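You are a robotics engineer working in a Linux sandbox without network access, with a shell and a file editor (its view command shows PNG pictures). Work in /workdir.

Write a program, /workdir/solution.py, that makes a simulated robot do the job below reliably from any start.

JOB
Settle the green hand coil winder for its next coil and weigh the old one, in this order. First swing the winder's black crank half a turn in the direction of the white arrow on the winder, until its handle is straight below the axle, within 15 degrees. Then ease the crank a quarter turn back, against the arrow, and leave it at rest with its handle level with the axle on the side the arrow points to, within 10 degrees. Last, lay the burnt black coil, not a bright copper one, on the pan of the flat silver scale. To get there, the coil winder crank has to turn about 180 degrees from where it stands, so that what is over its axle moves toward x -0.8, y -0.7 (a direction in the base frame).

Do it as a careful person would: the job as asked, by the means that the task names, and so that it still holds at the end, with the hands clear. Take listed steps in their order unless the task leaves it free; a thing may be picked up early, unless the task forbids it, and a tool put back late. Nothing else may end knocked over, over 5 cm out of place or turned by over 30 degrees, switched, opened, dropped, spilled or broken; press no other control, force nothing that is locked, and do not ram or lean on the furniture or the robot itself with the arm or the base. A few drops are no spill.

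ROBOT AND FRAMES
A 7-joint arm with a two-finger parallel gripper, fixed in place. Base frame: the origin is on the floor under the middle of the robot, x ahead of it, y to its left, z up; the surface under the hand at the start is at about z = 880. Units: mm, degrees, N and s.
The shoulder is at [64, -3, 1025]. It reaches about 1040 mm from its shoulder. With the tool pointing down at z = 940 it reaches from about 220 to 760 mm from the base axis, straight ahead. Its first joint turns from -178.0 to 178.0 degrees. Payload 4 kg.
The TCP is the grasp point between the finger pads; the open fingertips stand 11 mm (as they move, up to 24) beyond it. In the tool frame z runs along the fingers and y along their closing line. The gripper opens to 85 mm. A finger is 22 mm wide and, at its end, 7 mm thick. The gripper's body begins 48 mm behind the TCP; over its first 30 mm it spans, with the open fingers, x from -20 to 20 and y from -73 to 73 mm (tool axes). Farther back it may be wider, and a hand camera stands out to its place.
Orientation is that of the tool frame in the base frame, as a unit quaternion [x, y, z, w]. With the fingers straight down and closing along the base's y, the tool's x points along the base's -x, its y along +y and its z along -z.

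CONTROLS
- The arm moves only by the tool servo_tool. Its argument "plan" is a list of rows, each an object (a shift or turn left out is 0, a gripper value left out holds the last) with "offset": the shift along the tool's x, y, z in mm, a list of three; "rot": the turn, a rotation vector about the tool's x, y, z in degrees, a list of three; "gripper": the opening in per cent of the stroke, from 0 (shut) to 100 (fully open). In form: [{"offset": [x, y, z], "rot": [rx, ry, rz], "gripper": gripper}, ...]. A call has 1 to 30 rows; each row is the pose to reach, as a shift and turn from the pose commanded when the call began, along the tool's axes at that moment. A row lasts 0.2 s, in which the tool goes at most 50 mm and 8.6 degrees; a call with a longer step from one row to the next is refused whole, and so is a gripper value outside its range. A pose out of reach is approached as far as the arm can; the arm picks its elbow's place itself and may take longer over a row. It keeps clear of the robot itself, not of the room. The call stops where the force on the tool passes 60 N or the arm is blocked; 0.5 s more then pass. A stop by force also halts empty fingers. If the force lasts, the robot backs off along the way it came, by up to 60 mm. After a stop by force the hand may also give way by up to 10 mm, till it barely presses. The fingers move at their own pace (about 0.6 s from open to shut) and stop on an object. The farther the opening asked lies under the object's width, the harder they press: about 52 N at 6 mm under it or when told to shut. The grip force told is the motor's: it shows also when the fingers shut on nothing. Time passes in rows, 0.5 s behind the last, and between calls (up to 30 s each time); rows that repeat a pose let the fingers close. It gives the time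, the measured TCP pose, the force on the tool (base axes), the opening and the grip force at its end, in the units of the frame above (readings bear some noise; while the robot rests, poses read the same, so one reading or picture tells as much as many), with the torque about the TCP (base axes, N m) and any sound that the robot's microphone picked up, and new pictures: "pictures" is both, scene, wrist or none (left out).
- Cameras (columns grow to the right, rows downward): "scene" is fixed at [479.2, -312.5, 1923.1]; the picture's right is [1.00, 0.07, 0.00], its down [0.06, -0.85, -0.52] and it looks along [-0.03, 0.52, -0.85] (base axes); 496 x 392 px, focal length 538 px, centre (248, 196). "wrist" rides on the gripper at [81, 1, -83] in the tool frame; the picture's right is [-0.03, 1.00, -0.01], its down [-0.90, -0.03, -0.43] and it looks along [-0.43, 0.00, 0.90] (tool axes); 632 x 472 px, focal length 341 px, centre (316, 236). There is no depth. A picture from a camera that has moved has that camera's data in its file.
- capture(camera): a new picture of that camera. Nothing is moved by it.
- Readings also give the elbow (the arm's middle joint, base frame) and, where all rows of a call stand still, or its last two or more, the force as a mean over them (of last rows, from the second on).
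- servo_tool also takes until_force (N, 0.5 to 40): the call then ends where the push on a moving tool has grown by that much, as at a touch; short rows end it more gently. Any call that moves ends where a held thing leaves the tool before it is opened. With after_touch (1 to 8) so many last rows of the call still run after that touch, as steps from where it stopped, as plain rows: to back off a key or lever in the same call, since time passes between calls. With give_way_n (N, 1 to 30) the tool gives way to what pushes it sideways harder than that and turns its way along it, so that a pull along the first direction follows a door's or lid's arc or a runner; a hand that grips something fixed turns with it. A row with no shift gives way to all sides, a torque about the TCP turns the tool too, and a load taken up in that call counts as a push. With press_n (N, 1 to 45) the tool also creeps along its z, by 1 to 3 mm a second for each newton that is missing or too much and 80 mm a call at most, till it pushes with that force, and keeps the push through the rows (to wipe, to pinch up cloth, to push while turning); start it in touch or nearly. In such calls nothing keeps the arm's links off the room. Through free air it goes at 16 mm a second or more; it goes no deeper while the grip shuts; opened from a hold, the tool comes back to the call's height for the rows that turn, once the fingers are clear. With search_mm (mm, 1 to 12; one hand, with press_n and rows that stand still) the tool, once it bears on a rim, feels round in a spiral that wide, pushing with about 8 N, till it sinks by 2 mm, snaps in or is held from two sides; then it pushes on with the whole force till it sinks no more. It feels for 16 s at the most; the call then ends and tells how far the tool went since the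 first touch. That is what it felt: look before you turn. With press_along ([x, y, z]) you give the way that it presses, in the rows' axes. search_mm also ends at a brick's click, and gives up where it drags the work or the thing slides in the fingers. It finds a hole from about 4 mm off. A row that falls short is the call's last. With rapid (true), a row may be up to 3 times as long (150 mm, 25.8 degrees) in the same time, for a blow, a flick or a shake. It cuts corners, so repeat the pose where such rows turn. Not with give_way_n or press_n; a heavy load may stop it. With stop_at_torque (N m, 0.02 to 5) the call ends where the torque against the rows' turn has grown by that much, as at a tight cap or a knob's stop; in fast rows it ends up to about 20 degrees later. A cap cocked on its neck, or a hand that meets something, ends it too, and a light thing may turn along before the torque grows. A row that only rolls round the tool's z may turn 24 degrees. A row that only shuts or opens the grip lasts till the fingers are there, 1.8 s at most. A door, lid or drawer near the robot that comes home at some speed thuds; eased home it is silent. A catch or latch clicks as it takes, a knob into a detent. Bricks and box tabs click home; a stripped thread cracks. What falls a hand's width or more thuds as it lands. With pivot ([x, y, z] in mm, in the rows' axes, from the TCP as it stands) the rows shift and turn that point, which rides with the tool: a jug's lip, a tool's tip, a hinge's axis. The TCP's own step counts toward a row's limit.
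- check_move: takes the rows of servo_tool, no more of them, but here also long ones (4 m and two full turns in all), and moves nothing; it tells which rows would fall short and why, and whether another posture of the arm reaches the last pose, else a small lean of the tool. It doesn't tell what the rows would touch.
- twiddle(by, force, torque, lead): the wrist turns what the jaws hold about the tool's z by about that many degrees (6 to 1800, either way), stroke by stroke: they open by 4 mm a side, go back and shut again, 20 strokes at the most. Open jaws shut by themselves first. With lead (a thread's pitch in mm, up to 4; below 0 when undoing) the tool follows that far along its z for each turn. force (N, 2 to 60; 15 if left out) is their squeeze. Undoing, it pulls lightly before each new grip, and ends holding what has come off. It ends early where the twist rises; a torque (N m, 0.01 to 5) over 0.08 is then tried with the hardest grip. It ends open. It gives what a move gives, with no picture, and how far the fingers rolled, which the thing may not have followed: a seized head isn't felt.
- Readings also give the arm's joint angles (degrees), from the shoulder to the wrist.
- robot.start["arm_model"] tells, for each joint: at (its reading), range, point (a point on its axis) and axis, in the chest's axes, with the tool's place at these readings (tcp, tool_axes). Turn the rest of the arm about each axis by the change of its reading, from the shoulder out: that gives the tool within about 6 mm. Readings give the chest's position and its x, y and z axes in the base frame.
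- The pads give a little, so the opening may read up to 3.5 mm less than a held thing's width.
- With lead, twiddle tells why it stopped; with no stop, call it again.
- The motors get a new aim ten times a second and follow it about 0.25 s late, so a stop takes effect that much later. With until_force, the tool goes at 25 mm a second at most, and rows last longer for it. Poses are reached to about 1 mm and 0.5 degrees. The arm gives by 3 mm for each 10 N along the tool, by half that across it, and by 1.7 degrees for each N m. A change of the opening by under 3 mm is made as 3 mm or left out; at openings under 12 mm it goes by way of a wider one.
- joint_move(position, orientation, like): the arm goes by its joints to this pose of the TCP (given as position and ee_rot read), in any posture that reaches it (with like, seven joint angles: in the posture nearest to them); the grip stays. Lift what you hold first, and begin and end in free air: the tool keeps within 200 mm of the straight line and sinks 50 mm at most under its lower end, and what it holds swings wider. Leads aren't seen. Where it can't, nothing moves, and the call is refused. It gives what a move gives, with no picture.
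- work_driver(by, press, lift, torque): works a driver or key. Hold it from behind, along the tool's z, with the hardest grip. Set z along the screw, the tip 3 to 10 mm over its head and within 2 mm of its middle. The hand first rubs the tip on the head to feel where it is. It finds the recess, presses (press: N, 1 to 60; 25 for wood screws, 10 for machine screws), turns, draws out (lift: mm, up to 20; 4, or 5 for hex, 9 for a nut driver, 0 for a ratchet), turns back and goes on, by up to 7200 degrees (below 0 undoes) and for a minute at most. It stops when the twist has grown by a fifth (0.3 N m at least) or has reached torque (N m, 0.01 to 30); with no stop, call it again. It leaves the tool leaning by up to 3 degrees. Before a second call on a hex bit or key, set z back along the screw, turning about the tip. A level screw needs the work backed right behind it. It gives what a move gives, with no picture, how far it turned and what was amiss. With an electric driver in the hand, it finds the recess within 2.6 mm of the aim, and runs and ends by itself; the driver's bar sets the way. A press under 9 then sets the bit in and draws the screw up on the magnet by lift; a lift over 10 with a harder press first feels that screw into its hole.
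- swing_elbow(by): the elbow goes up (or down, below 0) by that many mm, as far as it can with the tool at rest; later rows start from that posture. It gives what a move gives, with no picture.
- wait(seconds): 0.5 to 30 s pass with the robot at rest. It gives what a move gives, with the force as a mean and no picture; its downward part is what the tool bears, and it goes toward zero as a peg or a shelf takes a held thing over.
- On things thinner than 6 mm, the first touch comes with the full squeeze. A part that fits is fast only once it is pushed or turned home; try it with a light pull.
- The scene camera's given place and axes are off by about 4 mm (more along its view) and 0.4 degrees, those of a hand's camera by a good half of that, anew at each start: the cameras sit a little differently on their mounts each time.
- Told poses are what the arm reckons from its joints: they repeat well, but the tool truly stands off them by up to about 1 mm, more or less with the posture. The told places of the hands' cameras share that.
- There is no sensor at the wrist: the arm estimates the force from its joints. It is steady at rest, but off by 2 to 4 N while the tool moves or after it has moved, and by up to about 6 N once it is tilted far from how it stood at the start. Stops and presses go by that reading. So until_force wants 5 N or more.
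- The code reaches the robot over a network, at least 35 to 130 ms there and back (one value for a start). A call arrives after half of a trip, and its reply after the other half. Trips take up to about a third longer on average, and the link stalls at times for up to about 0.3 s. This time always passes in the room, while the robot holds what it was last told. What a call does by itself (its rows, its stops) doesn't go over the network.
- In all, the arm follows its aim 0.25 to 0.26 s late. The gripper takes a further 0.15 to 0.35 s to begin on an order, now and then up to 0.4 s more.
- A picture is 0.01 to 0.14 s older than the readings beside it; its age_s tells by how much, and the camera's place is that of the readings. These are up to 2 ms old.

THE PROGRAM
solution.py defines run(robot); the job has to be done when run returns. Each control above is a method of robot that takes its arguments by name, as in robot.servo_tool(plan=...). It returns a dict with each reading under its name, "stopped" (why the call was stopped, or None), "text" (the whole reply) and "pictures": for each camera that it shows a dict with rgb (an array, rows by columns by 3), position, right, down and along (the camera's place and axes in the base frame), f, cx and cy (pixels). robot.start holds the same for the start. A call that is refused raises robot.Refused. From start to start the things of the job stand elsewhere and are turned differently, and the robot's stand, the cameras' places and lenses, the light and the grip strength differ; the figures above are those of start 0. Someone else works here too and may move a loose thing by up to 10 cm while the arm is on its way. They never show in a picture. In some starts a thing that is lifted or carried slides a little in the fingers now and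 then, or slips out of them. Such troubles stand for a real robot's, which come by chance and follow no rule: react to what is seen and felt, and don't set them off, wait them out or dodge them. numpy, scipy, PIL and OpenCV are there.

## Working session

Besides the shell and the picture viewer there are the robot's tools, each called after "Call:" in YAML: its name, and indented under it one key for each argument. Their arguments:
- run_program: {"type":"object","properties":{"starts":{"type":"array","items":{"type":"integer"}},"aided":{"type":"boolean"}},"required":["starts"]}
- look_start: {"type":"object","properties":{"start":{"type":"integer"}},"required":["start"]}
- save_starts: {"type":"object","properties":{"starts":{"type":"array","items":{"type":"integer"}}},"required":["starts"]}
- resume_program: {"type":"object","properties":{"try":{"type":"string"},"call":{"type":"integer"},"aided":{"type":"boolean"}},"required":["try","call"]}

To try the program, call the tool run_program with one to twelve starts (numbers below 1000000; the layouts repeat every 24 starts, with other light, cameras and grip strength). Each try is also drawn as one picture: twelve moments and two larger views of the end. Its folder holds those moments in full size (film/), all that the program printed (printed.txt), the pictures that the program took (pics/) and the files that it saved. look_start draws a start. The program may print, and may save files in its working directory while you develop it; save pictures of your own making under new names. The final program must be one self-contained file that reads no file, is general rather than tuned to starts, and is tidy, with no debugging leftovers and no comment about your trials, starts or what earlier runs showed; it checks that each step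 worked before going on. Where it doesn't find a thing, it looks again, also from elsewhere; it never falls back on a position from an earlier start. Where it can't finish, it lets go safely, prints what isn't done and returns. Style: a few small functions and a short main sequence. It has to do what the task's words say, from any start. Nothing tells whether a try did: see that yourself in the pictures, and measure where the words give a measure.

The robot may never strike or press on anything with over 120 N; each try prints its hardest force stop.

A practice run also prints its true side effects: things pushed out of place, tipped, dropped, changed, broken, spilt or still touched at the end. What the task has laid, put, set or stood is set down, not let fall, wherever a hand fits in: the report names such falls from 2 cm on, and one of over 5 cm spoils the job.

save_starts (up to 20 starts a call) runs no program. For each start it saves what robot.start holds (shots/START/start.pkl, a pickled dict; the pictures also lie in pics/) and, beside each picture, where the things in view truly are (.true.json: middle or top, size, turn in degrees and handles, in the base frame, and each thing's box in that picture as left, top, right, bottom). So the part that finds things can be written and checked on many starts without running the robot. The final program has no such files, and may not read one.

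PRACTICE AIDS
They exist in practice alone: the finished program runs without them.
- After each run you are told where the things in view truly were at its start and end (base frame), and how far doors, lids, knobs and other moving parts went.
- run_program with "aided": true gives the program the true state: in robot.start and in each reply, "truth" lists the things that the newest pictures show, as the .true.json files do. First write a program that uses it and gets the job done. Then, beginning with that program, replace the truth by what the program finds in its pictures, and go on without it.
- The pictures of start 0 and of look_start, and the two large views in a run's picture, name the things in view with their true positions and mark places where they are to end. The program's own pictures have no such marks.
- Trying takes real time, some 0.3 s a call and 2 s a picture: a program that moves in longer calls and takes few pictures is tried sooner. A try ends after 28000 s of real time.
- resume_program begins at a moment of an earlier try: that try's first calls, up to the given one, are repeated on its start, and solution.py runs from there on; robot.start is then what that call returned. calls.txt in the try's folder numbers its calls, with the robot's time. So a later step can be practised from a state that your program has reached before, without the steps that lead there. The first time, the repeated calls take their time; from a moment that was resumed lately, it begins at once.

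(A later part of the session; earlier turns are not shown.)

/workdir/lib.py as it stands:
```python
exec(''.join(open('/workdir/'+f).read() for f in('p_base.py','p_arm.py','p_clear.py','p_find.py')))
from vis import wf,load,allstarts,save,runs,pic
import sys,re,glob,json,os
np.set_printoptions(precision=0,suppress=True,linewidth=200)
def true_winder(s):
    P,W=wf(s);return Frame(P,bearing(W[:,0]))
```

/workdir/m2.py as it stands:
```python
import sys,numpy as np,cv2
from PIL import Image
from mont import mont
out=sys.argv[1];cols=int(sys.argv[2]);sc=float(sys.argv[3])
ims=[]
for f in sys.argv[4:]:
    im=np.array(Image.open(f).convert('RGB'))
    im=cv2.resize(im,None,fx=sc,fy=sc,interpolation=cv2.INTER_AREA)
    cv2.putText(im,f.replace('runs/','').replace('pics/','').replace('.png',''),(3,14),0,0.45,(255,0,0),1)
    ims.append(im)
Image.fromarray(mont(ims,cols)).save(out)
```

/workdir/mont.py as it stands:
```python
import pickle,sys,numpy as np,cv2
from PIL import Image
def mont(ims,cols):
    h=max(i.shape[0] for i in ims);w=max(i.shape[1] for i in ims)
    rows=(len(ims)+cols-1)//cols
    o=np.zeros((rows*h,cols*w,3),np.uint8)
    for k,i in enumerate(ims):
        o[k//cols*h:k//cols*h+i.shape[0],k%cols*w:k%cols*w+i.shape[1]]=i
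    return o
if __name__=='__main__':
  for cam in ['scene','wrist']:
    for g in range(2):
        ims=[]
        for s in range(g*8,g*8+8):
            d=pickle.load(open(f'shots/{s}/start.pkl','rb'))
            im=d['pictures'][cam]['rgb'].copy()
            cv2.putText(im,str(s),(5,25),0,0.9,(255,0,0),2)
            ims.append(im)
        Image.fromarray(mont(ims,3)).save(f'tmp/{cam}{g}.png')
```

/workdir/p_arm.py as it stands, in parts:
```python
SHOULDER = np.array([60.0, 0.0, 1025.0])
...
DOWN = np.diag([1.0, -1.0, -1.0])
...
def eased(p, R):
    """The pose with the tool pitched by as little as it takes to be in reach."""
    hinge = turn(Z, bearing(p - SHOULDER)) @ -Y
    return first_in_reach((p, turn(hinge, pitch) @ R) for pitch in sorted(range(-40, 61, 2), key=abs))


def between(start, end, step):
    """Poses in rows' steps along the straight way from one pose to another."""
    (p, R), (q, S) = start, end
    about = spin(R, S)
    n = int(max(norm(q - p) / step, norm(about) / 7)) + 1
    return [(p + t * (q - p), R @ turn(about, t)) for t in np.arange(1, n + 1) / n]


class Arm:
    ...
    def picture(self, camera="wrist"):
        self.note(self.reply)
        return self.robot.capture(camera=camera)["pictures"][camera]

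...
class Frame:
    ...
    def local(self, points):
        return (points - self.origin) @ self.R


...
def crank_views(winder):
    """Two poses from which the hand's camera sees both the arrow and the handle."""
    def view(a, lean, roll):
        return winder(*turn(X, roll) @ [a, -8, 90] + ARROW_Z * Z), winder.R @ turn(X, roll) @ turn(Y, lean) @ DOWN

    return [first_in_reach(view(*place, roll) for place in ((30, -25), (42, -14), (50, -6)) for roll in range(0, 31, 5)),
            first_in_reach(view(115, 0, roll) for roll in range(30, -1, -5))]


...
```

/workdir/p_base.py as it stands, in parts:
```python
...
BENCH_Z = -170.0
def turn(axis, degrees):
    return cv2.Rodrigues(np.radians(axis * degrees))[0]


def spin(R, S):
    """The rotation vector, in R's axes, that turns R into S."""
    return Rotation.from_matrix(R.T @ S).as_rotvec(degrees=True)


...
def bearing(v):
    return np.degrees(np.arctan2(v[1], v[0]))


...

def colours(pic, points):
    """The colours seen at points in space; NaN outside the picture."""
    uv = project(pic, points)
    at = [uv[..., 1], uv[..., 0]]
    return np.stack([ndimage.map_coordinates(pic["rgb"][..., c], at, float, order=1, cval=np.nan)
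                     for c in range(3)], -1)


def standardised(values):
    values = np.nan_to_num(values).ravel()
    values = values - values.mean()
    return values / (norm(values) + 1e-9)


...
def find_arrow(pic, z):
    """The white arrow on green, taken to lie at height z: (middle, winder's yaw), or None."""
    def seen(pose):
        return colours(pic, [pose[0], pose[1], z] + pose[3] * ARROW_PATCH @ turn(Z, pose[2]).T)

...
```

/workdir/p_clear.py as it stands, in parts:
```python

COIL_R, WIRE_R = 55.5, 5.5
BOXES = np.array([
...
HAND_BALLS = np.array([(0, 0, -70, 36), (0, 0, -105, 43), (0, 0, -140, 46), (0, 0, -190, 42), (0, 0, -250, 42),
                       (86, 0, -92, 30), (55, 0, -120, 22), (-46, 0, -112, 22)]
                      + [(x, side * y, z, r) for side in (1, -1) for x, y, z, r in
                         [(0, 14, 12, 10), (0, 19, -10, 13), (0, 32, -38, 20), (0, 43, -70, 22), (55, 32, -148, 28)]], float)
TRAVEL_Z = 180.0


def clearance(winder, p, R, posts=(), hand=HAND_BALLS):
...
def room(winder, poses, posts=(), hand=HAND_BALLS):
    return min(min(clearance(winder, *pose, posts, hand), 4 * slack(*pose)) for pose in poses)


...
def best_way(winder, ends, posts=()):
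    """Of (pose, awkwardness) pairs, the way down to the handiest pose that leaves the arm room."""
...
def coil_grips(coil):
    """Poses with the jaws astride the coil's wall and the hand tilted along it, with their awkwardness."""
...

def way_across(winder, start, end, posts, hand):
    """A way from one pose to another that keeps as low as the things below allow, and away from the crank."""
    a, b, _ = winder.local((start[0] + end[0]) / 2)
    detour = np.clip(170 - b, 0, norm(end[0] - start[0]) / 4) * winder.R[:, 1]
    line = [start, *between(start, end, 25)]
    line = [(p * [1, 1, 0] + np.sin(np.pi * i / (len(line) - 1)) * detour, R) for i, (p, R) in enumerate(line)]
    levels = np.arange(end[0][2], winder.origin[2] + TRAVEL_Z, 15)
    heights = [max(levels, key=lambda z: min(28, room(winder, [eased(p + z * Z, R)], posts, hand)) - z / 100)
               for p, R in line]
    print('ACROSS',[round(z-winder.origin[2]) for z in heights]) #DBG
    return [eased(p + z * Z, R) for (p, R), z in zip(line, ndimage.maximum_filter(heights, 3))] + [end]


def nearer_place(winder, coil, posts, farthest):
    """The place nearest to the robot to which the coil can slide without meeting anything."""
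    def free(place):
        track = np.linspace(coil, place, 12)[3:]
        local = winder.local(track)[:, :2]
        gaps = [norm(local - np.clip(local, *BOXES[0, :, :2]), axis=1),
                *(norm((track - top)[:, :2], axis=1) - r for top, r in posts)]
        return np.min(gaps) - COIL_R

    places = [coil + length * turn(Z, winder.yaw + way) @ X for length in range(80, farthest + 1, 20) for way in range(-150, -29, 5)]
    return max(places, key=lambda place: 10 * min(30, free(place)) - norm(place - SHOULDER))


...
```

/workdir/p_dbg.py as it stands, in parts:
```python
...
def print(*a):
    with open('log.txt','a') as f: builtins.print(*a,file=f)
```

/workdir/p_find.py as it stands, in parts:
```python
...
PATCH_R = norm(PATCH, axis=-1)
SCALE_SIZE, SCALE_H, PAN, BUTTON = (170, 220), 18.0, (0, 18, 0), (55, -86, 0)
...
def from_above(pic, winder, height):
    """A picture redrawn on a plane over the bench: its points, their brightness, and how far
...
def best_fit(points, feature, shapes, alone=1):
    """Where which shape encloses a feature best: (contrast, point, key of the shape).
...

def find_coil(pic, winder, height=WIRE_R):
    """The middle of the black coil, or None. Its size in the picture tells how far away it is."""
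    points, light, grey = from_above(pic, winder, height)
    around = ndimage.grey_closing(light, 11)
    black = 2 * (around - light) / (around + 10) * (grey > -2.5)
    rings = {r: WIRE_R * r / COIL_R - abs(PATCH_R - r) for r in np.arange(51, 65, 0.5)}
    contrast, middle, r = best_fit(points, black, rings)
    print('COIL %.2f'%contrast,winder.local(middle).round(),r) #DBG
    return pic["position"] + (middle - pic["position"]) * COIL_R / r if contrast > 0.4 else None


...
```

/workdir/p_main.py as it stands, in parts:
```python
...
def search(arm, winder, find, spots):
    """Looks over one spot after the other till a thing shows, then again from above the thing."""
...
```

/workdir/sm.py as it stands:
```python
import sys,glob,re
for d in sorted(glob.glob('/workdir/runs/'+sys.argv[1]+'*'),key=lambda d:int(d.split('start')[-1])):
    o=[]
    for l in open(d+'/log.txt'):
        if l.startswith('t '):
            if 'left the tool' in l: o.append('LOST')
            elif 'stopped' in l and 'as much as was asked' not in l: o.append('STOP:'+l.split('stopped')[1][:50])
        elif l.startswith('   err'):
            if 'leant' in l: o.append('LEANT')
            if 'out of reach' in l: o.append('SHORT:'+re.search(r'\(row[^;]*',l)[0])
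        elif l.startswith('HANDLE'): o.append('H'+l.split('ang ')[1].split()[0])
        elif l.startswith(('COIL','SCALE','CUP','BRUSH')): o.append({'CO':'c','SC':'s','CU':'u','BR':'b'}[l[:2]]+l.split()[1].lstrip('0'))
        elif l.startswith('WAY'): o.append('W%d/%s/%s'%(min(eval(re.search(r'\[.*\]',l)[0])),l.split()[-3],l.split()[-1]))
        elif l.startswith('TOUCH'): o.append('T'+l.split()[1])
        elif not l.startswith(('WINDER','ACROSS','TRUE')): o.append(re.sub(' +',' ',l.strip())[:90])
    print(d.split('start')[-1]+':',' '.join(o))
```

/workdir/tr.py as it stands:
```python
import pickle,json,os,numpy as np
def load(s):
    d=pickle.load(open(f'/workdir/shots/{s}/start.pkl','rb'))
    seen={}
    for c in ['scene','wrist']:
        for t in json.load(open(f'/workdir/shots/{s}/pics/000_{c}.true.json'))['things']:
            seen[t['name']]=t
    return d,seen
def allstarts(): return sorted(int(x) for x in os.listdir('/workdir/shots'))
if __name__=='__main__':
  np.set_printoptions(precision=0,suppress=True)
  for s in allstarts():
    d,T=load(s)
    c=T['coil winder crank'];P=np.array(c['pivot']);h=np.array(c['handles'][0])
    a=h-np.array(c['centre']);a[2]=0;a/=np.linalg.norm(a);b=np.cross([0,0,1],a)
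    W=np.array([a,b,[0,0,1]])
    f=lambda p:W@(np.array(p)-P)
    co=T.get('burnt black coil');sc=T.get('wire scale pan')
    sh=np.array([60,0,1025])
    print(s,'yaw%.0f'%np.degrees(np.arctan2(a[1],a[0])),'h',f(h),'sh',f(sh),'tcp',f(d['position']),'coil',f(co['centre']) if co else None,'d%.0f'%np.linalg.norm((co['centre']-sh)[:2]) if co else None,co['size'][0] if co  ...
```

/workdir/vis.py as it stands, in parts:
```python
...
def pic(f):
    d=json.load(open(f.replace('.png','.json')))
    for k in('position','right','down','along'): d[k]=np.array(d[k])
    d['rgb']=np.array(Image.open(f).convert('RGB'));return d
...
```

```bash
cd /workdir && cat vis.py; ls runs/018_start9/pics runs/018_start14/pics; python3 m2.py tmp/a.png 2 1 runs/018_start9/pics/*.png; cat runs/018_start9/log.txt | cut -c1-200
```

```text
import json,numpy as np,cv2,glob,os,re
from PIL import Image
from tr import load,allstarts
from mont import mont
Z=np.array([0,0,1.])
def pic(f):
    d=json.load(open(f.replace('.png','.json')))
    for k in('position','right','down','along'): d[k]=np.array(d[k])
    d['rgb']=np.array(Image.open(f).convert('RGB'));return d
def wf(s):
    d,T=load(s if os.path.exists(f'/workdir/shots/{s}') else s%24)
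    c=T['coil winder crank'];P=np.array(c['pivot']);h=np.array(c['handles'][0])
    a=h-np.array(c['centre']);a[2]=0;a/=np.linalg.norm(a);b=np.cross([0,0,1],a)
    return P,np.array([a,b,Z]).T
def proj(c,X):
    d=X-c['position'];z=d@c['along']
    z=np.where(z>1,z,np.nan)
    return np.stack([c['cx']+c['f']*(d@c['right'])/z,c['cy']+c['f']*(d@c['down'])/z],-1)-.5
def rect(c,O,U,V,ur,vr,k=1,grid=50):
    u=np.arange(ur[0],ur[1],1/k);v=np.arange(vr[1],vr[0],-1/k)
    X=O+u[None,:,None]*U+v[:,None,None]*V
    m=np.nan_to_num(proj(c,X),nan=-9).astype(np.float32)
    im=cv2.remap(c['rgb'],m[...,0],m[...,1],cv2.INTER_LINEAR)
    if grid:
        o=im.copy()
        for g in range(-2000,2000,grid):
            x=int((g-ur[0])*k);y=int((vr[1]-g)*k)
            cv2.line(o,(x,0),(x,9999),(255,255,0));cv2.line(o,(0,y),(9999,y),(255,255,0))
        im=cv2.addWeighted(im,.75,o,.25,0)
        for g in range(-2000,2000,grid):
            x=int((g-ur[0])*k);y=int((vr[1]-g)*k)
            cv2.putText(im,str(g),(x,10),0,.35,(255,0,0));cv2.putText(im,str(g),(0,y),0,.35,(255,0,0))
    return im
def save(ims,cols,f='tmp/a.png'): Image.fromarray(mont(ims,cols)).save('/workdir/'+f)
def runs(pat='runs/00[567]_start*'):
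    for d in sorted(glob.glob('/workdir/'+pat),key=lambda d:int(d.split('start')[-1])):
        fs=sorted(glob.glob(d+'/pics/*_wrist.png'))
        if len(fs)>3: yield int(d.split('start')[-1]),d,fs
runs/018_start14/pics:
000_scene.json
000_scene.png
000_wrist.json
000_wrist.png
006_wrist.json
006_wrist.png
008_wrist.json
008_wrist.png
038_wrist.json
038_wrist.png
040_wrist.json
040_wrist.png
060_wrist.json
060_wrist.png
062_wrist.json
062_wrist.png
065_wrist.json
065_wrist.png
067_wrist.json
067_wrist.png
070_wrist.json
070_wrist.png
076_wrist.json
076_wrist.png
080_wrist.json
080_wrist.png
086_wrist.json
086_wrist.png
092_wrist.json
092_wrist.png
096_wrist.json
096_wrist.png
102_wrist.json
102_wrist.png
108_wrist.json
108_wrist.png
112_wrist.json
112_wrist.png
118_wrist.json
118_wrist.png
123_wrist.json
123_wrist.png
127_wrist.json
127_wrist.png
133_wrist.json
133_wrist.png
138_wrist.json
138_wrist.png
142_wrist.json
142_wrist.png
147_wrist.json
147_wrist.png
153_wrist.json
153_wrist.png
157_wrist.json
157_wrist.png
162_wrist.json
162_wrist.png
168_wrist.json
168_wrist.png
171_wrist.json
171_wrist.png
177_wrist.json
177_wrist.png
182_wrist.json
182_wrist.png
186_wrist.json
186_wrist.png

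runs/018_start9/pics:
000_scene.json
000_scene.png
000_wrist.json
000_wrist.png
005_wrist.json
005_wrist.png
007_wrist.json
007_wrist.png
t 0.0 p [207.2, 313.6, 1249.4] q [65.1, 7.4, 0.6, 60.7, -0.1, 111.8, 115.4] F [0.0, 0.0, 0.0] M [0.0, 0.0, 0.0] g 85.1 0.1 None
t 4.3 p [207.4, 313.5, 1249.2] q [70.4, 7.3, 7.2, 60.9, -0.9, 111.9, 1.2] F [0.6, -1.6, 1.3] M [0.16, 0.07, 0.02] g 85.1 0.0 None
   err 0.3 0.2 [ 65.   7.   0.  61.  -0. 112.  -0.] 
t 12.2 p [276.7, 150.3, 1224.1] q [63.4, -1.6, 13.5, 77.2, 14.0, 111.7, -136.1] F [-0.9, -0.5, -0.6] M [-0.03, 0.01, 0.08] g 85.1 0.1 None
t 13.1 p [276.6, 150.6, 1224.1] q [63.6, -1.9, 13.2, 77.5, 14.3, 111.3, -137.1] F [-0.3, -0.2, -0.6] M [-0.15, 0.12, 0.0] g 85.1 0.1 None
   err 0.5 0.6 [  50.   -1.    0.   77.   14.  111. -136.] 
t 13.1 p [276.6, 150.6, 1224.1] q [63.6, -1.9, 13.2, 77.5, 14.3, 111.3, -137.1] F [-0.3, -0.2, -0.6] M [-0.15, 0.12, 0.0] g 85.1 0.1 None
t 14.6 p [253.7, 76.2, 1216.0] q [63.9, -26.5, 8.7, 96.7, 20.3, 97.3, -141.0] F [1.1, 0.6, 0.2] M [-0.23, 0.28, 0.01] g 85.1 0.1 None
   err 1.3 0.2 [  41.  -25.    0.   96.   13.   94. -129.] 
t 14.6 p [253.7, 76.2, 1216.0] q [63.9, -26.5, 8.7, 96.7, 20.3, 97.3, -141.0] F [1.1, 0.6, 0.2] M [-0.23, 0.28, 0.01] g 85.1 0.1 None
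```

View /workdir/tmp/a.png

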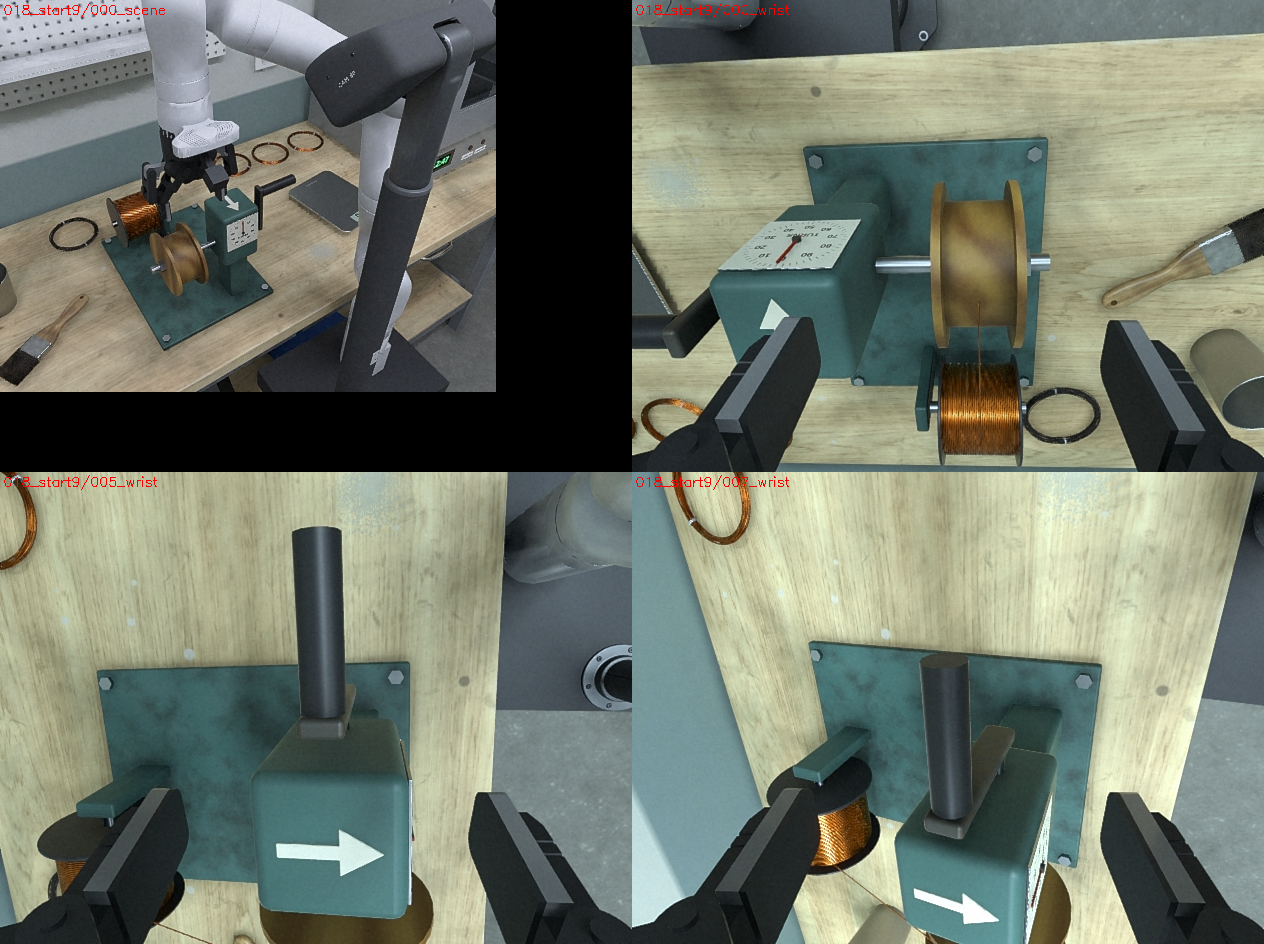

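```bash
cd /workdir && python3 - <<'E'
from lib import *
for f in ('005','007'):
    p=pic(f'runs/018_start9/pics/{f}_wrist.png'); print(find_arrow(p,1135))
print(true_winder(9)(0,0,85.5), true_winder(9).yaw)
print(find_arrow(pic('runs/018_start9/pics/000_scene.png'),1135))
for s in range(24): print(s,true_winder(s)(0,0,85.5),round(true_winder(s).yaw),end=' | ')
E
python3 m2.py tmp/a.png 3 0.8 runs/018_start14/pics/{070,076,080,092,096,108}_wrist.png; python3 sm.py 018
```

```text
(array([ 286.,  211., 1135.]), np.float64(271.5205006835554))
None
[ 286.  204. 1144.] -88.64893491728037
(array([ 292.,  192., 1135.]), np.float64(269.8849995342983))
0 [ 335.  303. 1136.] -49 | 1 [ 269. -332. 1126.] -142 | 2 [ 313. -474. 1136.] -130 | 3 [ 368.  182. 1130.] -86 | 4 [ 543.  266. 1134.] -85 | 5 [ 267. -355. 1132.] -135 | 6 [ 431. -303. 1136.] -133 | 7 [ 459.  -85. 1142.] -91 | 8 [ 319. -297. 1134.] -136 | 9 [ 286.  204. 1144.] -89 | 10 [ 445.  151. 1140.] -85 | 11 [ 541.  -94. 1132.] -93 | 12 [ 532.  -22. 1138.] -85 | 13 [ 284.  246. 1134.] -48 | 14 [ 485.   29. 1130.] -132 | 15 [ 210.  342. 1134.] -46 | 16 [ 397.  106. 1140.] -88 | 17 [ 289. -334. 1136.] -129 | 18 [ 319.  161. 1144.] -97 | 19 [ 400.  575. 1132.] -39 | 20 [ 292. -312. 1136.] -141 | 21 [ 285.  324. 1140.] -43 | 22 [ 485.  111. 1136.] -85 | 23 [ 656.  -30. 1136.] -85 | 9: 
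10: H0.2 H179.5 H87.8 s.85 c.73 c.72 u.78 W7/48/-17 W18/44/-1 c.38 c.75 u.77 W28/42/7 c.55 T4.7 c.42 W41/42/15 c.41 s.46 T-10.2 c.86 u.04 W46/12/-5 c.59 T6.0 c.46 W41/12/-5 c.35 s.42 T-8.9 c.88 DONE [-1. -0.5 -3.9]
14: H-0.4 H-179.4 H89.5 s.92 c.80 c.80 u.01 W27/54/14 c.44 T5.7 c.36 c.79 u.00 W32/54/14 c.45 T5.6 c.37 c.79 u.02 W32/54/14 c.47 T5.8 c.37 c.79 u.01 W32/54/14 c.49 T5.7 c.37 c.81 u.01 W32/54/14 c.44 T7.2 c.37 c.80 u.01 W32/54/14 c.45 T5.6 c.36 c.79 u.00 W30/54/14 c.44 T5.4 c.38 c.80 u.00 W30/54/14 c.46 T5.6 c.37
22: H-0.4 H-179.6 H90.4 s.91 c.77 c.79 u.61 W4/60/-13 W17/62/-30 c.56 T-0.1 DRAG [-298. 263. -164.] [31, 41, 50, 54, 55, 58, 56, 52, 45, 39] c.80 u.55 W30/18/-4 c.61 T3.8 c.56 W31/18/-5 c.55 s.57 T2.9 c.87 DONE [ 1.6 -2. 0.2]
```

View /workdir/tmp/a.png

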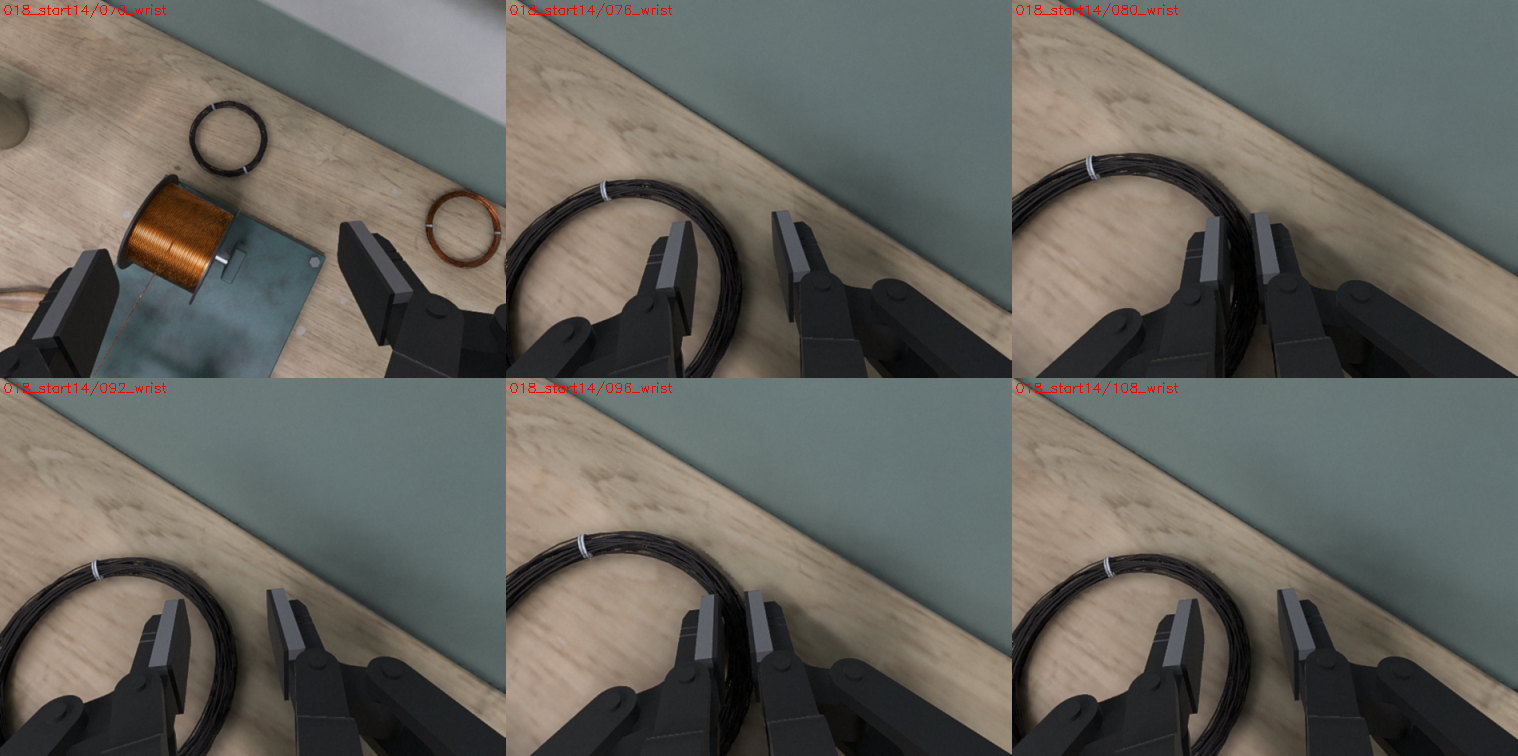

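```bash
cd /workdir && cat tr.py; python3 - <<'E'
from lib import *
np.set_printoptions(precision=1)
d,T=load(4)
for k,v in T.items(): print(k,{a:b for a,b in v.items() if a not in('name','box')})
for s in sorted(allstarts()):
    d,T=load(s);w=true_winder(s)
    o=[s]
    for k,v in T.items():
        if 'burnt' in k or 'scale' in k or 'brush' in k:
            c=np.array(v.get('centre',v.get('top')))
            o+=[k[:5],w.local(c).round(),v.get('size')]
            if 'burnt' in k: o+=[round(norm(c-SHOULDER))]
    print(*o)
E
```

```text
import pickle,json,os,numpy as np
def load(s):
    d=pickle.load(open(f'/workdir/shots/{s}/start.pkl','rb'))
    seen={}
    for c in ['scene','wrist']:
        for t in json.load(open(f'/workdir/shots/{s}/pics/000_{c}.true.json'))['things']:
            seen[t['name']]=t
    return d,seen
def allstarts(): return sorted(int(x) for x in os.listdir('/workdir/shots'))
if __name__=='__main__':
  np.set_printoptions(precision=0,suppress=True)
  for s in allstarts():
    d,T=load(s)
    c=T['coil winder crank'];P=np.array(c['pivot']);h=np.array(c['handles'][0])
    a=h-np.array(c['centre']);a[2]=0;a/=np.linalg.norm(a);b=np.cross([0,0,1],a)
    W=np.array([a,b,[0,0,1]])
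    f=lambda p:W@(np.array(p)-P)
    co=T.get('burnt black coil');sc=T.get('wire scale pan')
    sh=np.array([60,0,1025])
    print(s,'yaw%.0f'%np.degrees(np.arctan2(a[1],a[0])),'h',f(h),'sh',f(sh),'tcp',f(d['position']),'coil',f(co['centre']) if co else None,'d%.0f'%np.linalg.norm((co['centre']-sh)[:2]) if co else None,co['size'][0] if co else None,'pan',f(sc['top']) if sc else None,'d%.0f'%np.linalg.norm((sc['top']-sh)[:2]) if sc else None, c['now'],d['arm_model']['point'][0],d['chest position'])
coil winder crank {'centre': [534.0, 364.0, 1054.0], 'handles': [[553.0, 152.0, 1128.0]], 'moves': 'turns', 'axis': [0.09, -1.0, 0.0], 'pivot': [543.0, 266.0, 1048.0], 'now': 0.0, 'shut_open': [0.0, 360.0]}
burnt black coil {'centre': [888.0, 747.0, 883.0], 'size': [122.0, 122.0, 11.0], 'yaw': 115.0, 'tilt': 0, 'foot_top_z': [877.0, 888.0]}
wire scale pan {'top': [618.0, -43.0, 895.0], 'size': [146.0, 140.0], 'yaw': -77.0}
turn counter hand {'centre': [499.0, 263.0, 1091.0], 'moves': 'turns', 'axis': [1.0, 0.09, 0.0], 'pivot': [500.0, 263.0, 1088.0], 'now': 0.0, 'shut_open': [0.0, 360.0]}
wire scale tare button {'centre': [530.0, -120.0, 897.0], 'handles': [[530.0, -120.0, 898.0]], 'moves': 'slides', 'axis': [0.0, 0.0, -1.0], 'now': -0.0, 'shut_open': [0.0, 2.0]}
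wire scale {'centre': [601.0, -47.0, 886.0], 'size': [170.0, 220.0, 18.0], 'yaw': -77.0, 'tilt': 0, 'foot_top_z': [877.0, 895.0]}
0 burnt [-160.  414. -165.] [122.0, 122.0, 11.0] 858 wire  [ 414.  122. -153.] [146.0, 140.0]
1 burnt [-284.  381. -165.] [122.0, 122.0, 11.0] 822 wire  [ 314.   52. -152.] [146.0, 140.0] wire  [ 351.  -59. -151.] None wire  [ 311.   34. -161.] [170.0, 220.0, 18.0]
2 burnt [-274.  273. -164.] [122.0, 122.0, 11.0] 787 wire  [ 413.    6. -152.] [146.0, 140.0]
3 burnt [-155.  373. -165.] [122.0, 122.0, 11.0] 775 wire  [ 413.  105. -152.] [146.0, 140.0]
4 burnt [-448.  387. -165.] [122.0, 122.0, 11.0] 1124 wire  [ 314.   47. -153.] [146.0, 140.0] wire  [ 383.  -47. -151.] None wire  [ 317.   30. -162.] [170.0, 220.0, 18.0]
5 burnt [-283.  354. -164.] [122.0, 122.0, 11.0] 786 wire  [ 354.   46. -152.] [146.0, 140.0]
6 burnt [-342.  224. -164.] [122.0, 122.0, 11.0] 809 wire  [ 316.   37. -152.] [146.0, 140.0]
7 burnt [-224.  404. -165.] [122.0, 122.0, 11.0] 828 wire  [ 403.  107. -153.] [146.0, 140.0] varni [-319.   79. -162.] [220.0, 51.0, 17.0]
8 burnt [-297.  343. -164.] [122.0, 122.0, 11.0] 800 wire  [ 308.   43. -152.] [146.0, 140.0] wire  [ 374.  -54. -150.] None wire  [ 310.   25. -161.] [170.0, 220.0, 18.0]
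9 burnt [-246.  370. -164.] [122.0, 122.0, 11.0] 759 wire  [ 391.  119. -152.] [146.0, 140.0]
10 burnt [-297.  436. -165.] [122.0, 122.0, 11.0] 940 wire  [ 410.  135. -152.] [146.0, 140.0]
11 burnt [-266.   38. -164.] [122.0, 122.0, 11.0] 578 wire  [ 316.   52. -152.] [146.0, 140.0] wire  [ 357.  -58. -151.] None
12 burnt [-273.  265. -165.] [122.0, 122.0, 11.0] 774 wire  [ 403.   11. -152.] [146.0, 140.0]
13 burnt [-311.  397. -165.] [122.0, 122.0, 11.0] 818 wire  [ 407.  154. -152.] [146.0, 140.0]
14 burnt [-142.  392. -165.] [122.0, 122.0, 11.0] 833 wire  [ 405.  130. -152.] [146.0, 140.0]
15 burnt [-257.  333. -165.] [122.0, 122.0, 11.0] 800 wire  [ 406.   19. -152.] [146.0, 140.0] wire  [ 407.    0. -161.] [170.0, 220.0, 18.0]
16 burnt [-234.  350. -165.] [122.0, 122.0, 11.0] 776 wire  [ 404.  108. -152.] [146.0, 140.0] wire  [ 440.   -5. -151.] None wire  [ 401.   90. -161.] [170.0, 220.0, 18.0]
17 burnt [-294.  284. -165.] [122.0, 122.0, 11.0] 710 wire  [ 398.  128. -153.] [146.0, 140.0] varni [-309.  105. -162.] [220.0, 51.0, 17.0]
18 burnt [-260.  379. -165.] [122.0, 122.0, 11.0] 775 wire  [ 311.   31. -152.] [146.0, 140.0] wire  [ 305.   14. -161.] [170.0, 220.0, 18.0]
19 burnt [-268.  -12. -165.] [122.0, 122.0, 11.0] 760 wire  [ 323.   56. -152.] [146.0, 140.0]
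20 burnt [-290.  328. -164.] [122.0, 122.0, 11.0] 779 wire  [ 405.  164. -152.] [146.0, 140.0] varni [-321.   46. -161.] [220.0, 51.0, 17.0]
21 burnt [-278.  292. -165.] [122.0, 122.0, 11.0] 772 wire  [ 431.   38. -152.] [146.0, 140.0]
22 burnt [-372.  419. -165.] [122.0, 122.0, 11.0] 971 wire  [ 409.   95. -152.] [146.0, 140.0] wire  [ 493.   12. -151.] None wire  [ 414.   77. -161.] [170.0, 220.0, 18.0]
23 burnt [-262.  157. -164.] [122.0, 122.0, 11.0] 782 wire  [ 390.    6. -152.] [146.0, 140.0]
24 burnt [-160.  414. -165.] [122.0, 122.0, 11.0] 858 wire  [ 414.  122. -153.] [146.0, 140.0]
25 burnt [-284.  381. -165.] [122.0, 122.0, 11.0] 822 wire  [ 314.   52. -152.] [146.0, 140.0] wire  [ 351.  -59. -151.] None wire  [ 311.   34. -161.] [170.0, 220.0, 18.0]
28 burnt [-447.  385. -165.] [122.0, 122.0, 11.0] 1123 wire  [ 315.   47. -153.] [146.0, 140.0]
34 burnt [-298.  436. -165.] [122.0, 122.0, 11.0] 941 wire  [ 409.  135. -152.] [146.0, 140.0]
52 burnt [-448.  387. -165.] [122.0, 122.0, 11.0] 1124 wire  [ 314.   47. -153.] [146.0, 140.0]
76 burnt [-448.  387. -165.] [122.0, 122.0, 11.0] 1124 wire  [ 314.   47. -153.] [146.0, 140.0] wire  [ 383.  -47. -151.] None wire  [ 317.   30. -162.] [170.0, 220.0, 18.0]
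```

```bash
cd /workdir && grep -h -E "COIL|TOUCH|SCALE" runs/018_start10/log.txt runs/017_start0/log.txt runs/018_start22/log.txt runs/017_start11/log.txt | cut -c1-60; grep -h COIL runs/018_start14/log.txt | head -8
```

```text
SCALE 0.85 [ 407.  133. -152.] -15.0
COIL 0.73 [-300.  436. -164.] 54.5
COIL 0.72 [-300.  436. -164.] 54.5
COIL 0.38 [-318.  384. -164.] 54.5
COIL 0.75 [-318.  382. -164.] 54.5
COIL 0.55 [-320.  382. -164.] 54.0
TOUCH 4.7
COIL 0.42 [-330.  390. -164.] 51.5
COIL 0.41 [ 406.  130. -106.] 56.5
SCALE 0.46 [ 405.  133. -152.] -15.0
TOUCH -10.2
COIL 0.86 [ 404.  126. -164.] 56.5
COIL 0.59 [ 404.  120. -164.] 60.5
TOUCH 6.0
COIL 0.46 [ 404.  128. -164.] 59.5
COIL 0.35 [ 408.  130. -106.] 57.5
SCALE 0.42 [ 407.  133. -152.] -15.0
TOUCH -8.9
COIL 0.88 [ 408.  132. -164.] 56.5
SCALE 0.92 [ 418.  121. -152.] -18.000000000000007
COIL 0.79 [-160.  422. -164.] 55.0
COIL 0.77 [-158.  422. -164.] 55.5
COIL 0.28 [ -76.  414. -164.] 53.0
COIL 0.79 [ -62.  412. -164.] 55.5
COIL 0.80 [ -62.  412. -164.] 55.0
COIL 0.55 [ -64.  410. -164.] 55.5
TOUCH -0.4
COIL 0.49 [ -62.  410. -164.] 56.5
COIL 0.26 [ 436.  104. -106.] 52.0
SCALE 0.50 [ 414.  121. -152.] -18.000000000000007
TOUCH 7.2
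COIL 0.83 [ 418.  124. -164.] 57.0
SCALE 0.91 [ 410.   95. -152.] 18.0
COIL 0.77 [-372.  424. -164.] 55.0
COIL 0.79 [-374.  426. -164.] 55.0
COIL 0.56 [-372.  424. -164.] 53.5
TOUCH -0.1
COIL 0.80 [-298.  264. -164.] 55.0
COIL 0.61 [-300.  262. -164.] 54.5
TOUCH 3.8
COIL 0.56 [-304.  268. -164.] 55.5
COIL 0.55 [ 410.   96. -106.] 53.5
SCALE 0.57 [ 408.   95. -152.] 18.0
TOUCH 2.9
COIL 0.87 [ 414.   96. -164.] 57.0
SCALE 0.86 [ 313.   54. -152.] -9.0
COIL 0.79 [-272.   42. -164.] 54.5
COIL 0.80 [-270.   42. -164.] 54.5
COIL 0.57 [-272.   42. -164.] 54.0
TOUCH 6.3
COIL 0.51 [-276.   48. -164.] 53.5
COIL 0.50 [ 314.   52. -106.] 57.5
SCALE 0.62 [ 312.   52. -152.] -6.0
TOUCH -3.3
COIL 0.83 [ 312.   56. -164.] 56.5
COIL 0.80 [-144.  394. -164.] 54.5
COIL 0.80 [-142.  396. -164.] 55.0
COIL 0.44 [-142.  398. -164.] 53.5
COIL 0.36 [-140.  400. -164.] 53.0
COIL 0.79 [-138.  400. -164.] 54.5
COIL 0.45 [-140.  400. -164.] 53.5
COIL 0.37 [-138.  402. -164.] 53.5
COIL 0.79 [-136.  400. -164.] 55.0
```

```bash
cd /workdir && python3 - <<'E'
import re
def sub(f,a,b,n=1):
    s=open(f).read(); assert a in s,(f,a); open(f,'w').write(s.replace(a,b,n))
def subf(f,name,new):
    s=open(f).read(); m=re.search(r'^def %s\(.*?(?=^\S|\Z)'%name,s,re.S|re.M) 
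    i=s.index('def %s('%name); j=re.search(r'\n\n\n|\Z',s[i:]).start()+i
    open(f,'w').write(s[:i]+new.strip('\n')+(s[j:] if j<len(s) else '\n'))
open('ed.py','w').write('''import re
def sub(f,a,b,n=1):
    s=open(f).read(); assert a in s,(f,a); open(f,'w').write(s.replace(a,b,n))
def subf(f,name,new):
    s=open(f).read()
    i=s.index('\\ndef %s('%name)+1; j=re.search(r'\\n\\n\\n|\\Z',s[i:]).start()+i
    open(f,'w').write(s[:i]+new.strip('\\n')+(s[j:] if j<len(s) else '\\n'))
''')
sub('p_base.py','''def colours(pic, points):
    """The colours seen at points in space; NaN outside the picture."""''','''def colours(pic, points, mode="constant"):
    """The colours seen at points in space; outside the picture NaN, or those of its "nearest" edge."""''')
sub('p_base.py','order=1, cval','order=1, mode=mode, cval')
sub('p_base.py','turn(Z, pose[2]).T)','turn(Z, pose[2]).T, "nearest")')
sub('p_base.py','''    values = np.nan_to_num(values).ravel()
    values = values - values.mean()
''','''    values = values.ravel() - values.mean()
''')
sub('p_arm.py','view(115, 0, roll)','view(110, 0, roll)')
subf('p_find.py','find_coil','''
def find_coil(pic, winder, least=0.4):
    """The middle of the black coil, lying on the bench or on something flat, or None."""
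    def fit(height):
        points, light, grey = from_above(pic, winder, height + WIRE_R)
        around = ndimage.grey_closing(light, 11)
        black = 2 * (around - light) / (around + 10) * (grey > -2.5)
        return best_fit(points, black, {height: WIRE_R - abs(PATCH_R - COIL_R)})

    contrast, middle, _ = max(map(fit, (0, SCALE_H / 2, SCALE_H)), key=lambda fit: fit[0])
    print('COIL %.2f'%contrast,winder.local(middle).round()) #DBG
    return middle if contrast > least else None
''')
sub('p_clear.py','55.5, 5.5','55.0, 5.5')
E
python3 - <<'E'
import sys; sys.path.insert(0,'/workdir')
from lib import *
import time
print(find_arrow(pic(f'/workdir/runs/018_start9/pics/007_wrist.png'),1135))
for d in ('018_start10','017_start0','018_start22','017_start11','018_start14'):
    d='/workdir/runs/'+d
    l=[l for l in open(d+'/log.txt') if l.startswith('WINDER')][0]
    w=Frame(np.array(eval(l[7:l.index(']')+1])),float(l.split()[-1]))
    print(d)
    for f in sorted(glob.glob(d+'/pics/*wrist.png'))[8:18]:
        t=time.time();print(f[-13:-10],end=' ');find_coil(pic(f),w)
print(time.time()-t)
E
```

```text
(array([ 289.,  219., 1135.]), np.float64(271.94013979122184))
/workdir/runs/018_start10
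066 COIL 0.71 [-300.  436. -164.]
069 COIL 0.71 [-300.  436. -164.]
075 COIL 0.37 [-318.  384. -164.]
080 COIL 0.73 [-318.  382. -164.]
086 COIL 0.54 [-318.  382. -164.]
090 COIL 0.39 [-326.  386. -164.]
094 COIL 0.19 [ 410.  152. -164.]
102 COIL 0.86 [ 402.  126. -146.]
107 COIL 0.60 [ 402.  128. -146.]
111 COIL 0.45 [ 404.  134. -156.]
/workdir/runs/017_start0
066 COIL 0.79 [-160.  422. -164.]
069 COIL 0.77 [-158.  420. -164.]
074 COIL 0.27 [ -74.  412. -164.]
079 COIL 0.79 [ -64.  410. -156.]
081 COIL 0.80 [ -62.  412. -164.]
086 COIL 0.55 [ -64.  410. -164.]
090 COIL 0.49 [ -62.  412. -164.]
093 COIL 0.42 [ 420.  122. -146.]
100 COIL 0.83 [ 418.  120. -146.]
/workdir/runs/018_start22
065 COIL 0.77 [-372.  424. -164.]
068 COIL 0.79 [-374.  426. -164.]
074 COIL 0.53 [-372.  424. -164.]
082 COIL 0.80 [-298.  264. -164.]
089 COIL 0.61 [-300.  262. -164.]
092 COIL 0.56 [-304.  268. -164.]
096 COIL 0.23 [ 418.   94. -146.]
103 COIL 0.85 [ 412.   96. -146.]
/workdir/runs/017_start11
068 COIL 0.79 [-272.   42. -164.]
071 COIL 0.80 [-270.   42. -164.]
076 COIL 0.55 [-272.   42. -164.]
079 COIL 0.48 [-276.   46. -164.]
083 COIL 0.19 [ 316.   50. -164.]
091 COIL 0.82 [ 310.   56. -146.]
/workdir/runs/018_start14
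067 COIL 0.80 [-144.  394. -164.]
070 COIL 0.80 [-142.  396. -164.]
076 COIL 0.44 [-142.  396. -164.]
080 COIL 0.36 [-140.  398. -164.]
086 COIL 0.79 [-138.  400. -164.]
092 COIL 0.44 [-138.  398. -164.]
096 COIL 0.36 [-138.  400. -164.]
102 COIL 0.79 [-136.  400. -164.]
108 COIL 0.45 [-136.  400. -164.]
112 COIL 0.36 [-136.  402. -164.]
0.14158368110656738
```

```bash
cd /workdir && python3 - <<'E'
from ed import *
subf('p_clear.py','way_across','''
def way_across(winder, start, end, posts, hand):
    """Of some routes from one pose to another, the one on which a load rides lowest over the bench."""
    posts = [*posts, (winder(0, 0, BENCH_Z + SCALE_H), 2000)]

    def lowest(p, R):
        tried = []
        for lift in range(0, 320, 20):
            pose = eased(np.array([*p[:2], end[0][2] + lift]), R)
            lack = max(0, 28 - room(winder, [pose], posts, hand))
            tried.append((40 + lift + 100 * lack, pose[0][2]))
            if lack == 0:
                break
        return min(tried)

    def route(corners):
        corners = [(p, DOWN) for p in (start[0], *(winder(a, b, BENCH_Z) for a, b in corners), end[0])]
        places = [start[0]] + [p for leg in zip(corners, corners[1:]) for p, _ in between(*leg, 25)]
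        turns = [start[1] @ turn(spin(start[1], end[1]), t) for t in np.linspace(0, 1, len(places))]
        costs, heights = zip(*map(lowest, places, turns))
        print('ACROSS',round(sum(costs)),[round(z-winder.origin[2]-BENCH_Z) for z in heights]) #DBG
        return sum(costs), [eased(np.array([*p[:2], z]), R) for p, z, R in zip(places, ndimage.maximum_filter(heights, 3), turns)]

    return min(map(route, ROUTES), key=lambda found: found[0])[1] + [end]
''')
sub('p_clear.py','TRAVEL_Z = 180.0\n','''TRAVEL_Z = 180.0
ROUTES = [[], [(-120, 150), (60, 170)], [(40, 330)], [(-270, 390), (40, 370)], [(-330, 420), (40, 420)]]
''')
E
cat > t_ac.py <<'E'
from lib import *
import time,io,contextlib
for s in map(int,sys.argv[1:]):
    d,T=load(s);w=true_winder(s)
    coil=np.array(T['burnt black coil']['centre']);pan=np.array(T['wire scale pan']['top'])
    o=io.StringIO()
    with contextlib.redirect_stdout(o):
        way=best_way(w,list(coil_grips(coil)))
        if way is None: continue
        p0,R0=way[-1]
        CIRCLE = np.array([turn(Z, a) @ X for a in range(0, 360, 15)])
        hoop = (coil + COIL_R * CIRCLE - p0) @ R0
        hand = np.vstack([HAND_BALLS, np.c_[hoop, [8] * len(hoop)]])
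        ahead = bearing(pan - SHOULDER) - bearing(R0[:, 0])
        turns = {yaw: turn(Z, ahead + yaw) for yaw in range(-120, 121, 10)}
        ends = [((pan + WIRE_R * Z + T @ (p0 - coil), T @ R0), (abs(yaw) + abs(ahead + yaw) / 2) / 30) for yaw, T in turns.items()]
        p, R = best_way(w, ends)[-1]
        t=time.time()
        way = way_across(w, (p0,R0), (p + 40 * Z, R), [], hand)
    L=o.getvalue().splitlines()
    print(s,L[0][4:],[l.split()[1] for l in L[2:]],'%.1fs'%(time.time()-t),'room',round(room(w,way,[],hand)))
    print('    ',' '.join('%d,%d,%d'%tuple(w.local(q+S@hoop.mean(0))+[0,0,170]) for q,S in way[::4]))
E
python3 t_ac.py $(seq 0 23)
```

```text
0 room [82, 27, 22, 19] tilt 36 yaw -24 ['2784', '7822', '2610', '3084', '15065'] 0.9s room 20
     -160,414,81 -67,378,182 24,343,162 113,305,62 194,256,62 274,207,62 353,158,62 413,121,62
1 room [56, 26, 37, 38] tilt 18 yaw 27 ['3322', '4340', '3677', '8461', '56720'] 1.2s room 26
     -284,381,64 -185,335,307 -87,282,263 6,231,243 98,179,63 186,127,63 272,77,123
2 room [31, 43, 82, 81] tilt 18 yaw -4 ['4660', '4540', '3620', '4368', '16869'] 2.0s room 22
     -274,275,183 -175,291,304 -76,303,285 21,313,185 112,303,84 183,231,63 254,161,63 325,92,83 395,23,83
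3 room [87, 28, 34, 39] tilt 54 yaw 44 ['2512', '6881', '2657', '3734', '2749'] 0.3s room 21
     -155,373,183 -79,332,203 -1,293,203 77,254,63 158,217,63 241,179,63 326,142,63 413,104,63
5 room [52, 36, 57, 60] tilt 18 yaw -14 ['3828', '4273', '5629', '3046', '15323'] 1.2s room 22
     -282,354,63 -215,390,62 -120,380,162 -25,368,162 68,355,103 138,297,63 200,224,63 262,153,63 323,81,63
6 room [27, 38, 40, 40] tilt 18 yaw -6 ['5060', '4100', '4070', '3185', '25423'] 1.9s room 24
     -342,224,63 -333,318,86 -303,389,130 -207,387,189 -111,384,167 -14,381,85 50,308,63 116,241,63 182,173,63 249,105,63 316,36,63
7 room [99, 35, 52, 43] tilt 42 yaw -4 ['2919', '5640', '3930', '2725', '37660'] 0.5s room 25
     -223,403,62 -168,399,142 -72,389,182 23,379,142 113,355,62 186,293,62 258,231,62 330,168,62 402,106,62
8 room [47, 44, 49, 50] tilt 18 yaw -4 ['4105', '4460', '3687', '1720', '34537'] 1.1s room 24
     -296,343,63 -233,393,63 -144,395,103 -48,383,163 47,368,63 121,322,63 175,242,63 229,162,63 281,82,63
9 room [58, 34, 32, 30] tilt 30 yaw -4 ['2880', '5647', '2420', '5560', '54457'] 0.5s room 36
     -246,369,123 -147,361,183 -49,352,183 46,342,143 135,308,63 215,249,63 294,191,63 371,133,63
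11 room [47, 85, 59, 62] tilt 12 yaw -6 ['5268', '3760', '4053', '4570', '20853'] 1.9s room 34
     -265,38,63 -184,83,283 -104,129,263 -20,152,263 69,155,103 154,135,63 235,93,103 315,51,63
12 room [26, 44, 77, 77] tilt 18 yaw -4 ['4460', '4320', '3780', '2929', '25700'] 1.5s room 22
     -273,265,143 -241,344,102 -192,399,82 -96,388,182 0,375,162 94,362,102 159,284,63 225,210,63 290,137,63 354,65,63 402,11,63
13 room [68, 28, 77, 70] tilt 36 yaw -4 ['2860', '6344', '2738', '3742', '52905'] 0.5s room 26
     -310,396,63 -214,382,143 -118,369,183 -23,354,183 71,340,123 157,300,63 241,251,63 324,202,63 406,154,63
14 room [96, 33, 28, 25] tilt 54 yaw 14 ['1920', '5897', '2080', '3839', '4448'] 0.4s room 34
     -141,391,143 -58,351,183 25,310,163 109,270,63 193,230,63 277,190,63 362,150,63
15 room [58, 52, 33, 28] tilt 18 yaw 16 ['3528', '4100', '2696', '10307', '60278'] 1.2s room 27
     -258,334,165 -155,338,203 -54,340,183 44,342,143 129,307,63 201,234,63 271,162,63 340,90,63 406,18,63
16 room [25, 28, 34, 31] tilt 18 yaw -4 ['3546', '4200', '2887', '2912', '46990'] 1.1s room 25
     -235,351,183 -131,344,183 -30,338,183 70,331,103 154,288,63 232,232,63 309,176,63 385,121,63
17 room [28, 57, 100, 100] tilt 12 yaw -5 ['3480', '3823', '4220', '2341', '22790'] 1.1s room 23
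     -294,283,62 -241,359,62 -167,391,81 -72,380,161 22,365,102 112,342,102 189,283,102 265,226,62 341,169,62 397,127,62
18 room [61, 27, 29, 26] tilt 30 yaw 6 ['3660', '6412', '2380', '6425', '44835'] 0.5s room 35
     -260,378,103 -153,364,183 -51,348,183 47,330,143 126,280,63 186,200,63 243,122,63 297,48,63
19 room [41, 59, 61, 69] tilt 12 yaw -4 ['5420', '5393', '5673', '130010', '168709'] 9.6s room 21
     -267,-11,83 -197,59,304 -123,123,284 -46,173,285 46,176,244 135,166,223 219,117,143 302,68,63
20 room [59, 28, 83, 79] tilt 18 yaw -4 ['3420', '4140', '3597', '1720', '34036'] 1.0s room 23
     -290,328,63 -231,389,83 -144,394,83 -48,382,163 47,367,63 136,334,63 220,281,63 302,228,63 384,176,63
21 room [57, 42, 76, 70] tilt 18 yaw -4 ['3760', '4180', '3420', '2335', '37765'] 1.1s room 25
     -277,292,63 -238,370,83 -170,403,122 -72,389,122 23,374,103 112,347,63 185,277,63 256,208,63 326,140,63 396,71,63
23 room [31, 57, 91, 73] tilt 18 yaw -4 ['5384', '4405', '4560', '5370', '53883'] 4.1s room 28
     -262,158,163 -163,158,283 -65,154,263 24,156,203 114,161,203 193,114,103 272,70,123 350,27,63
```

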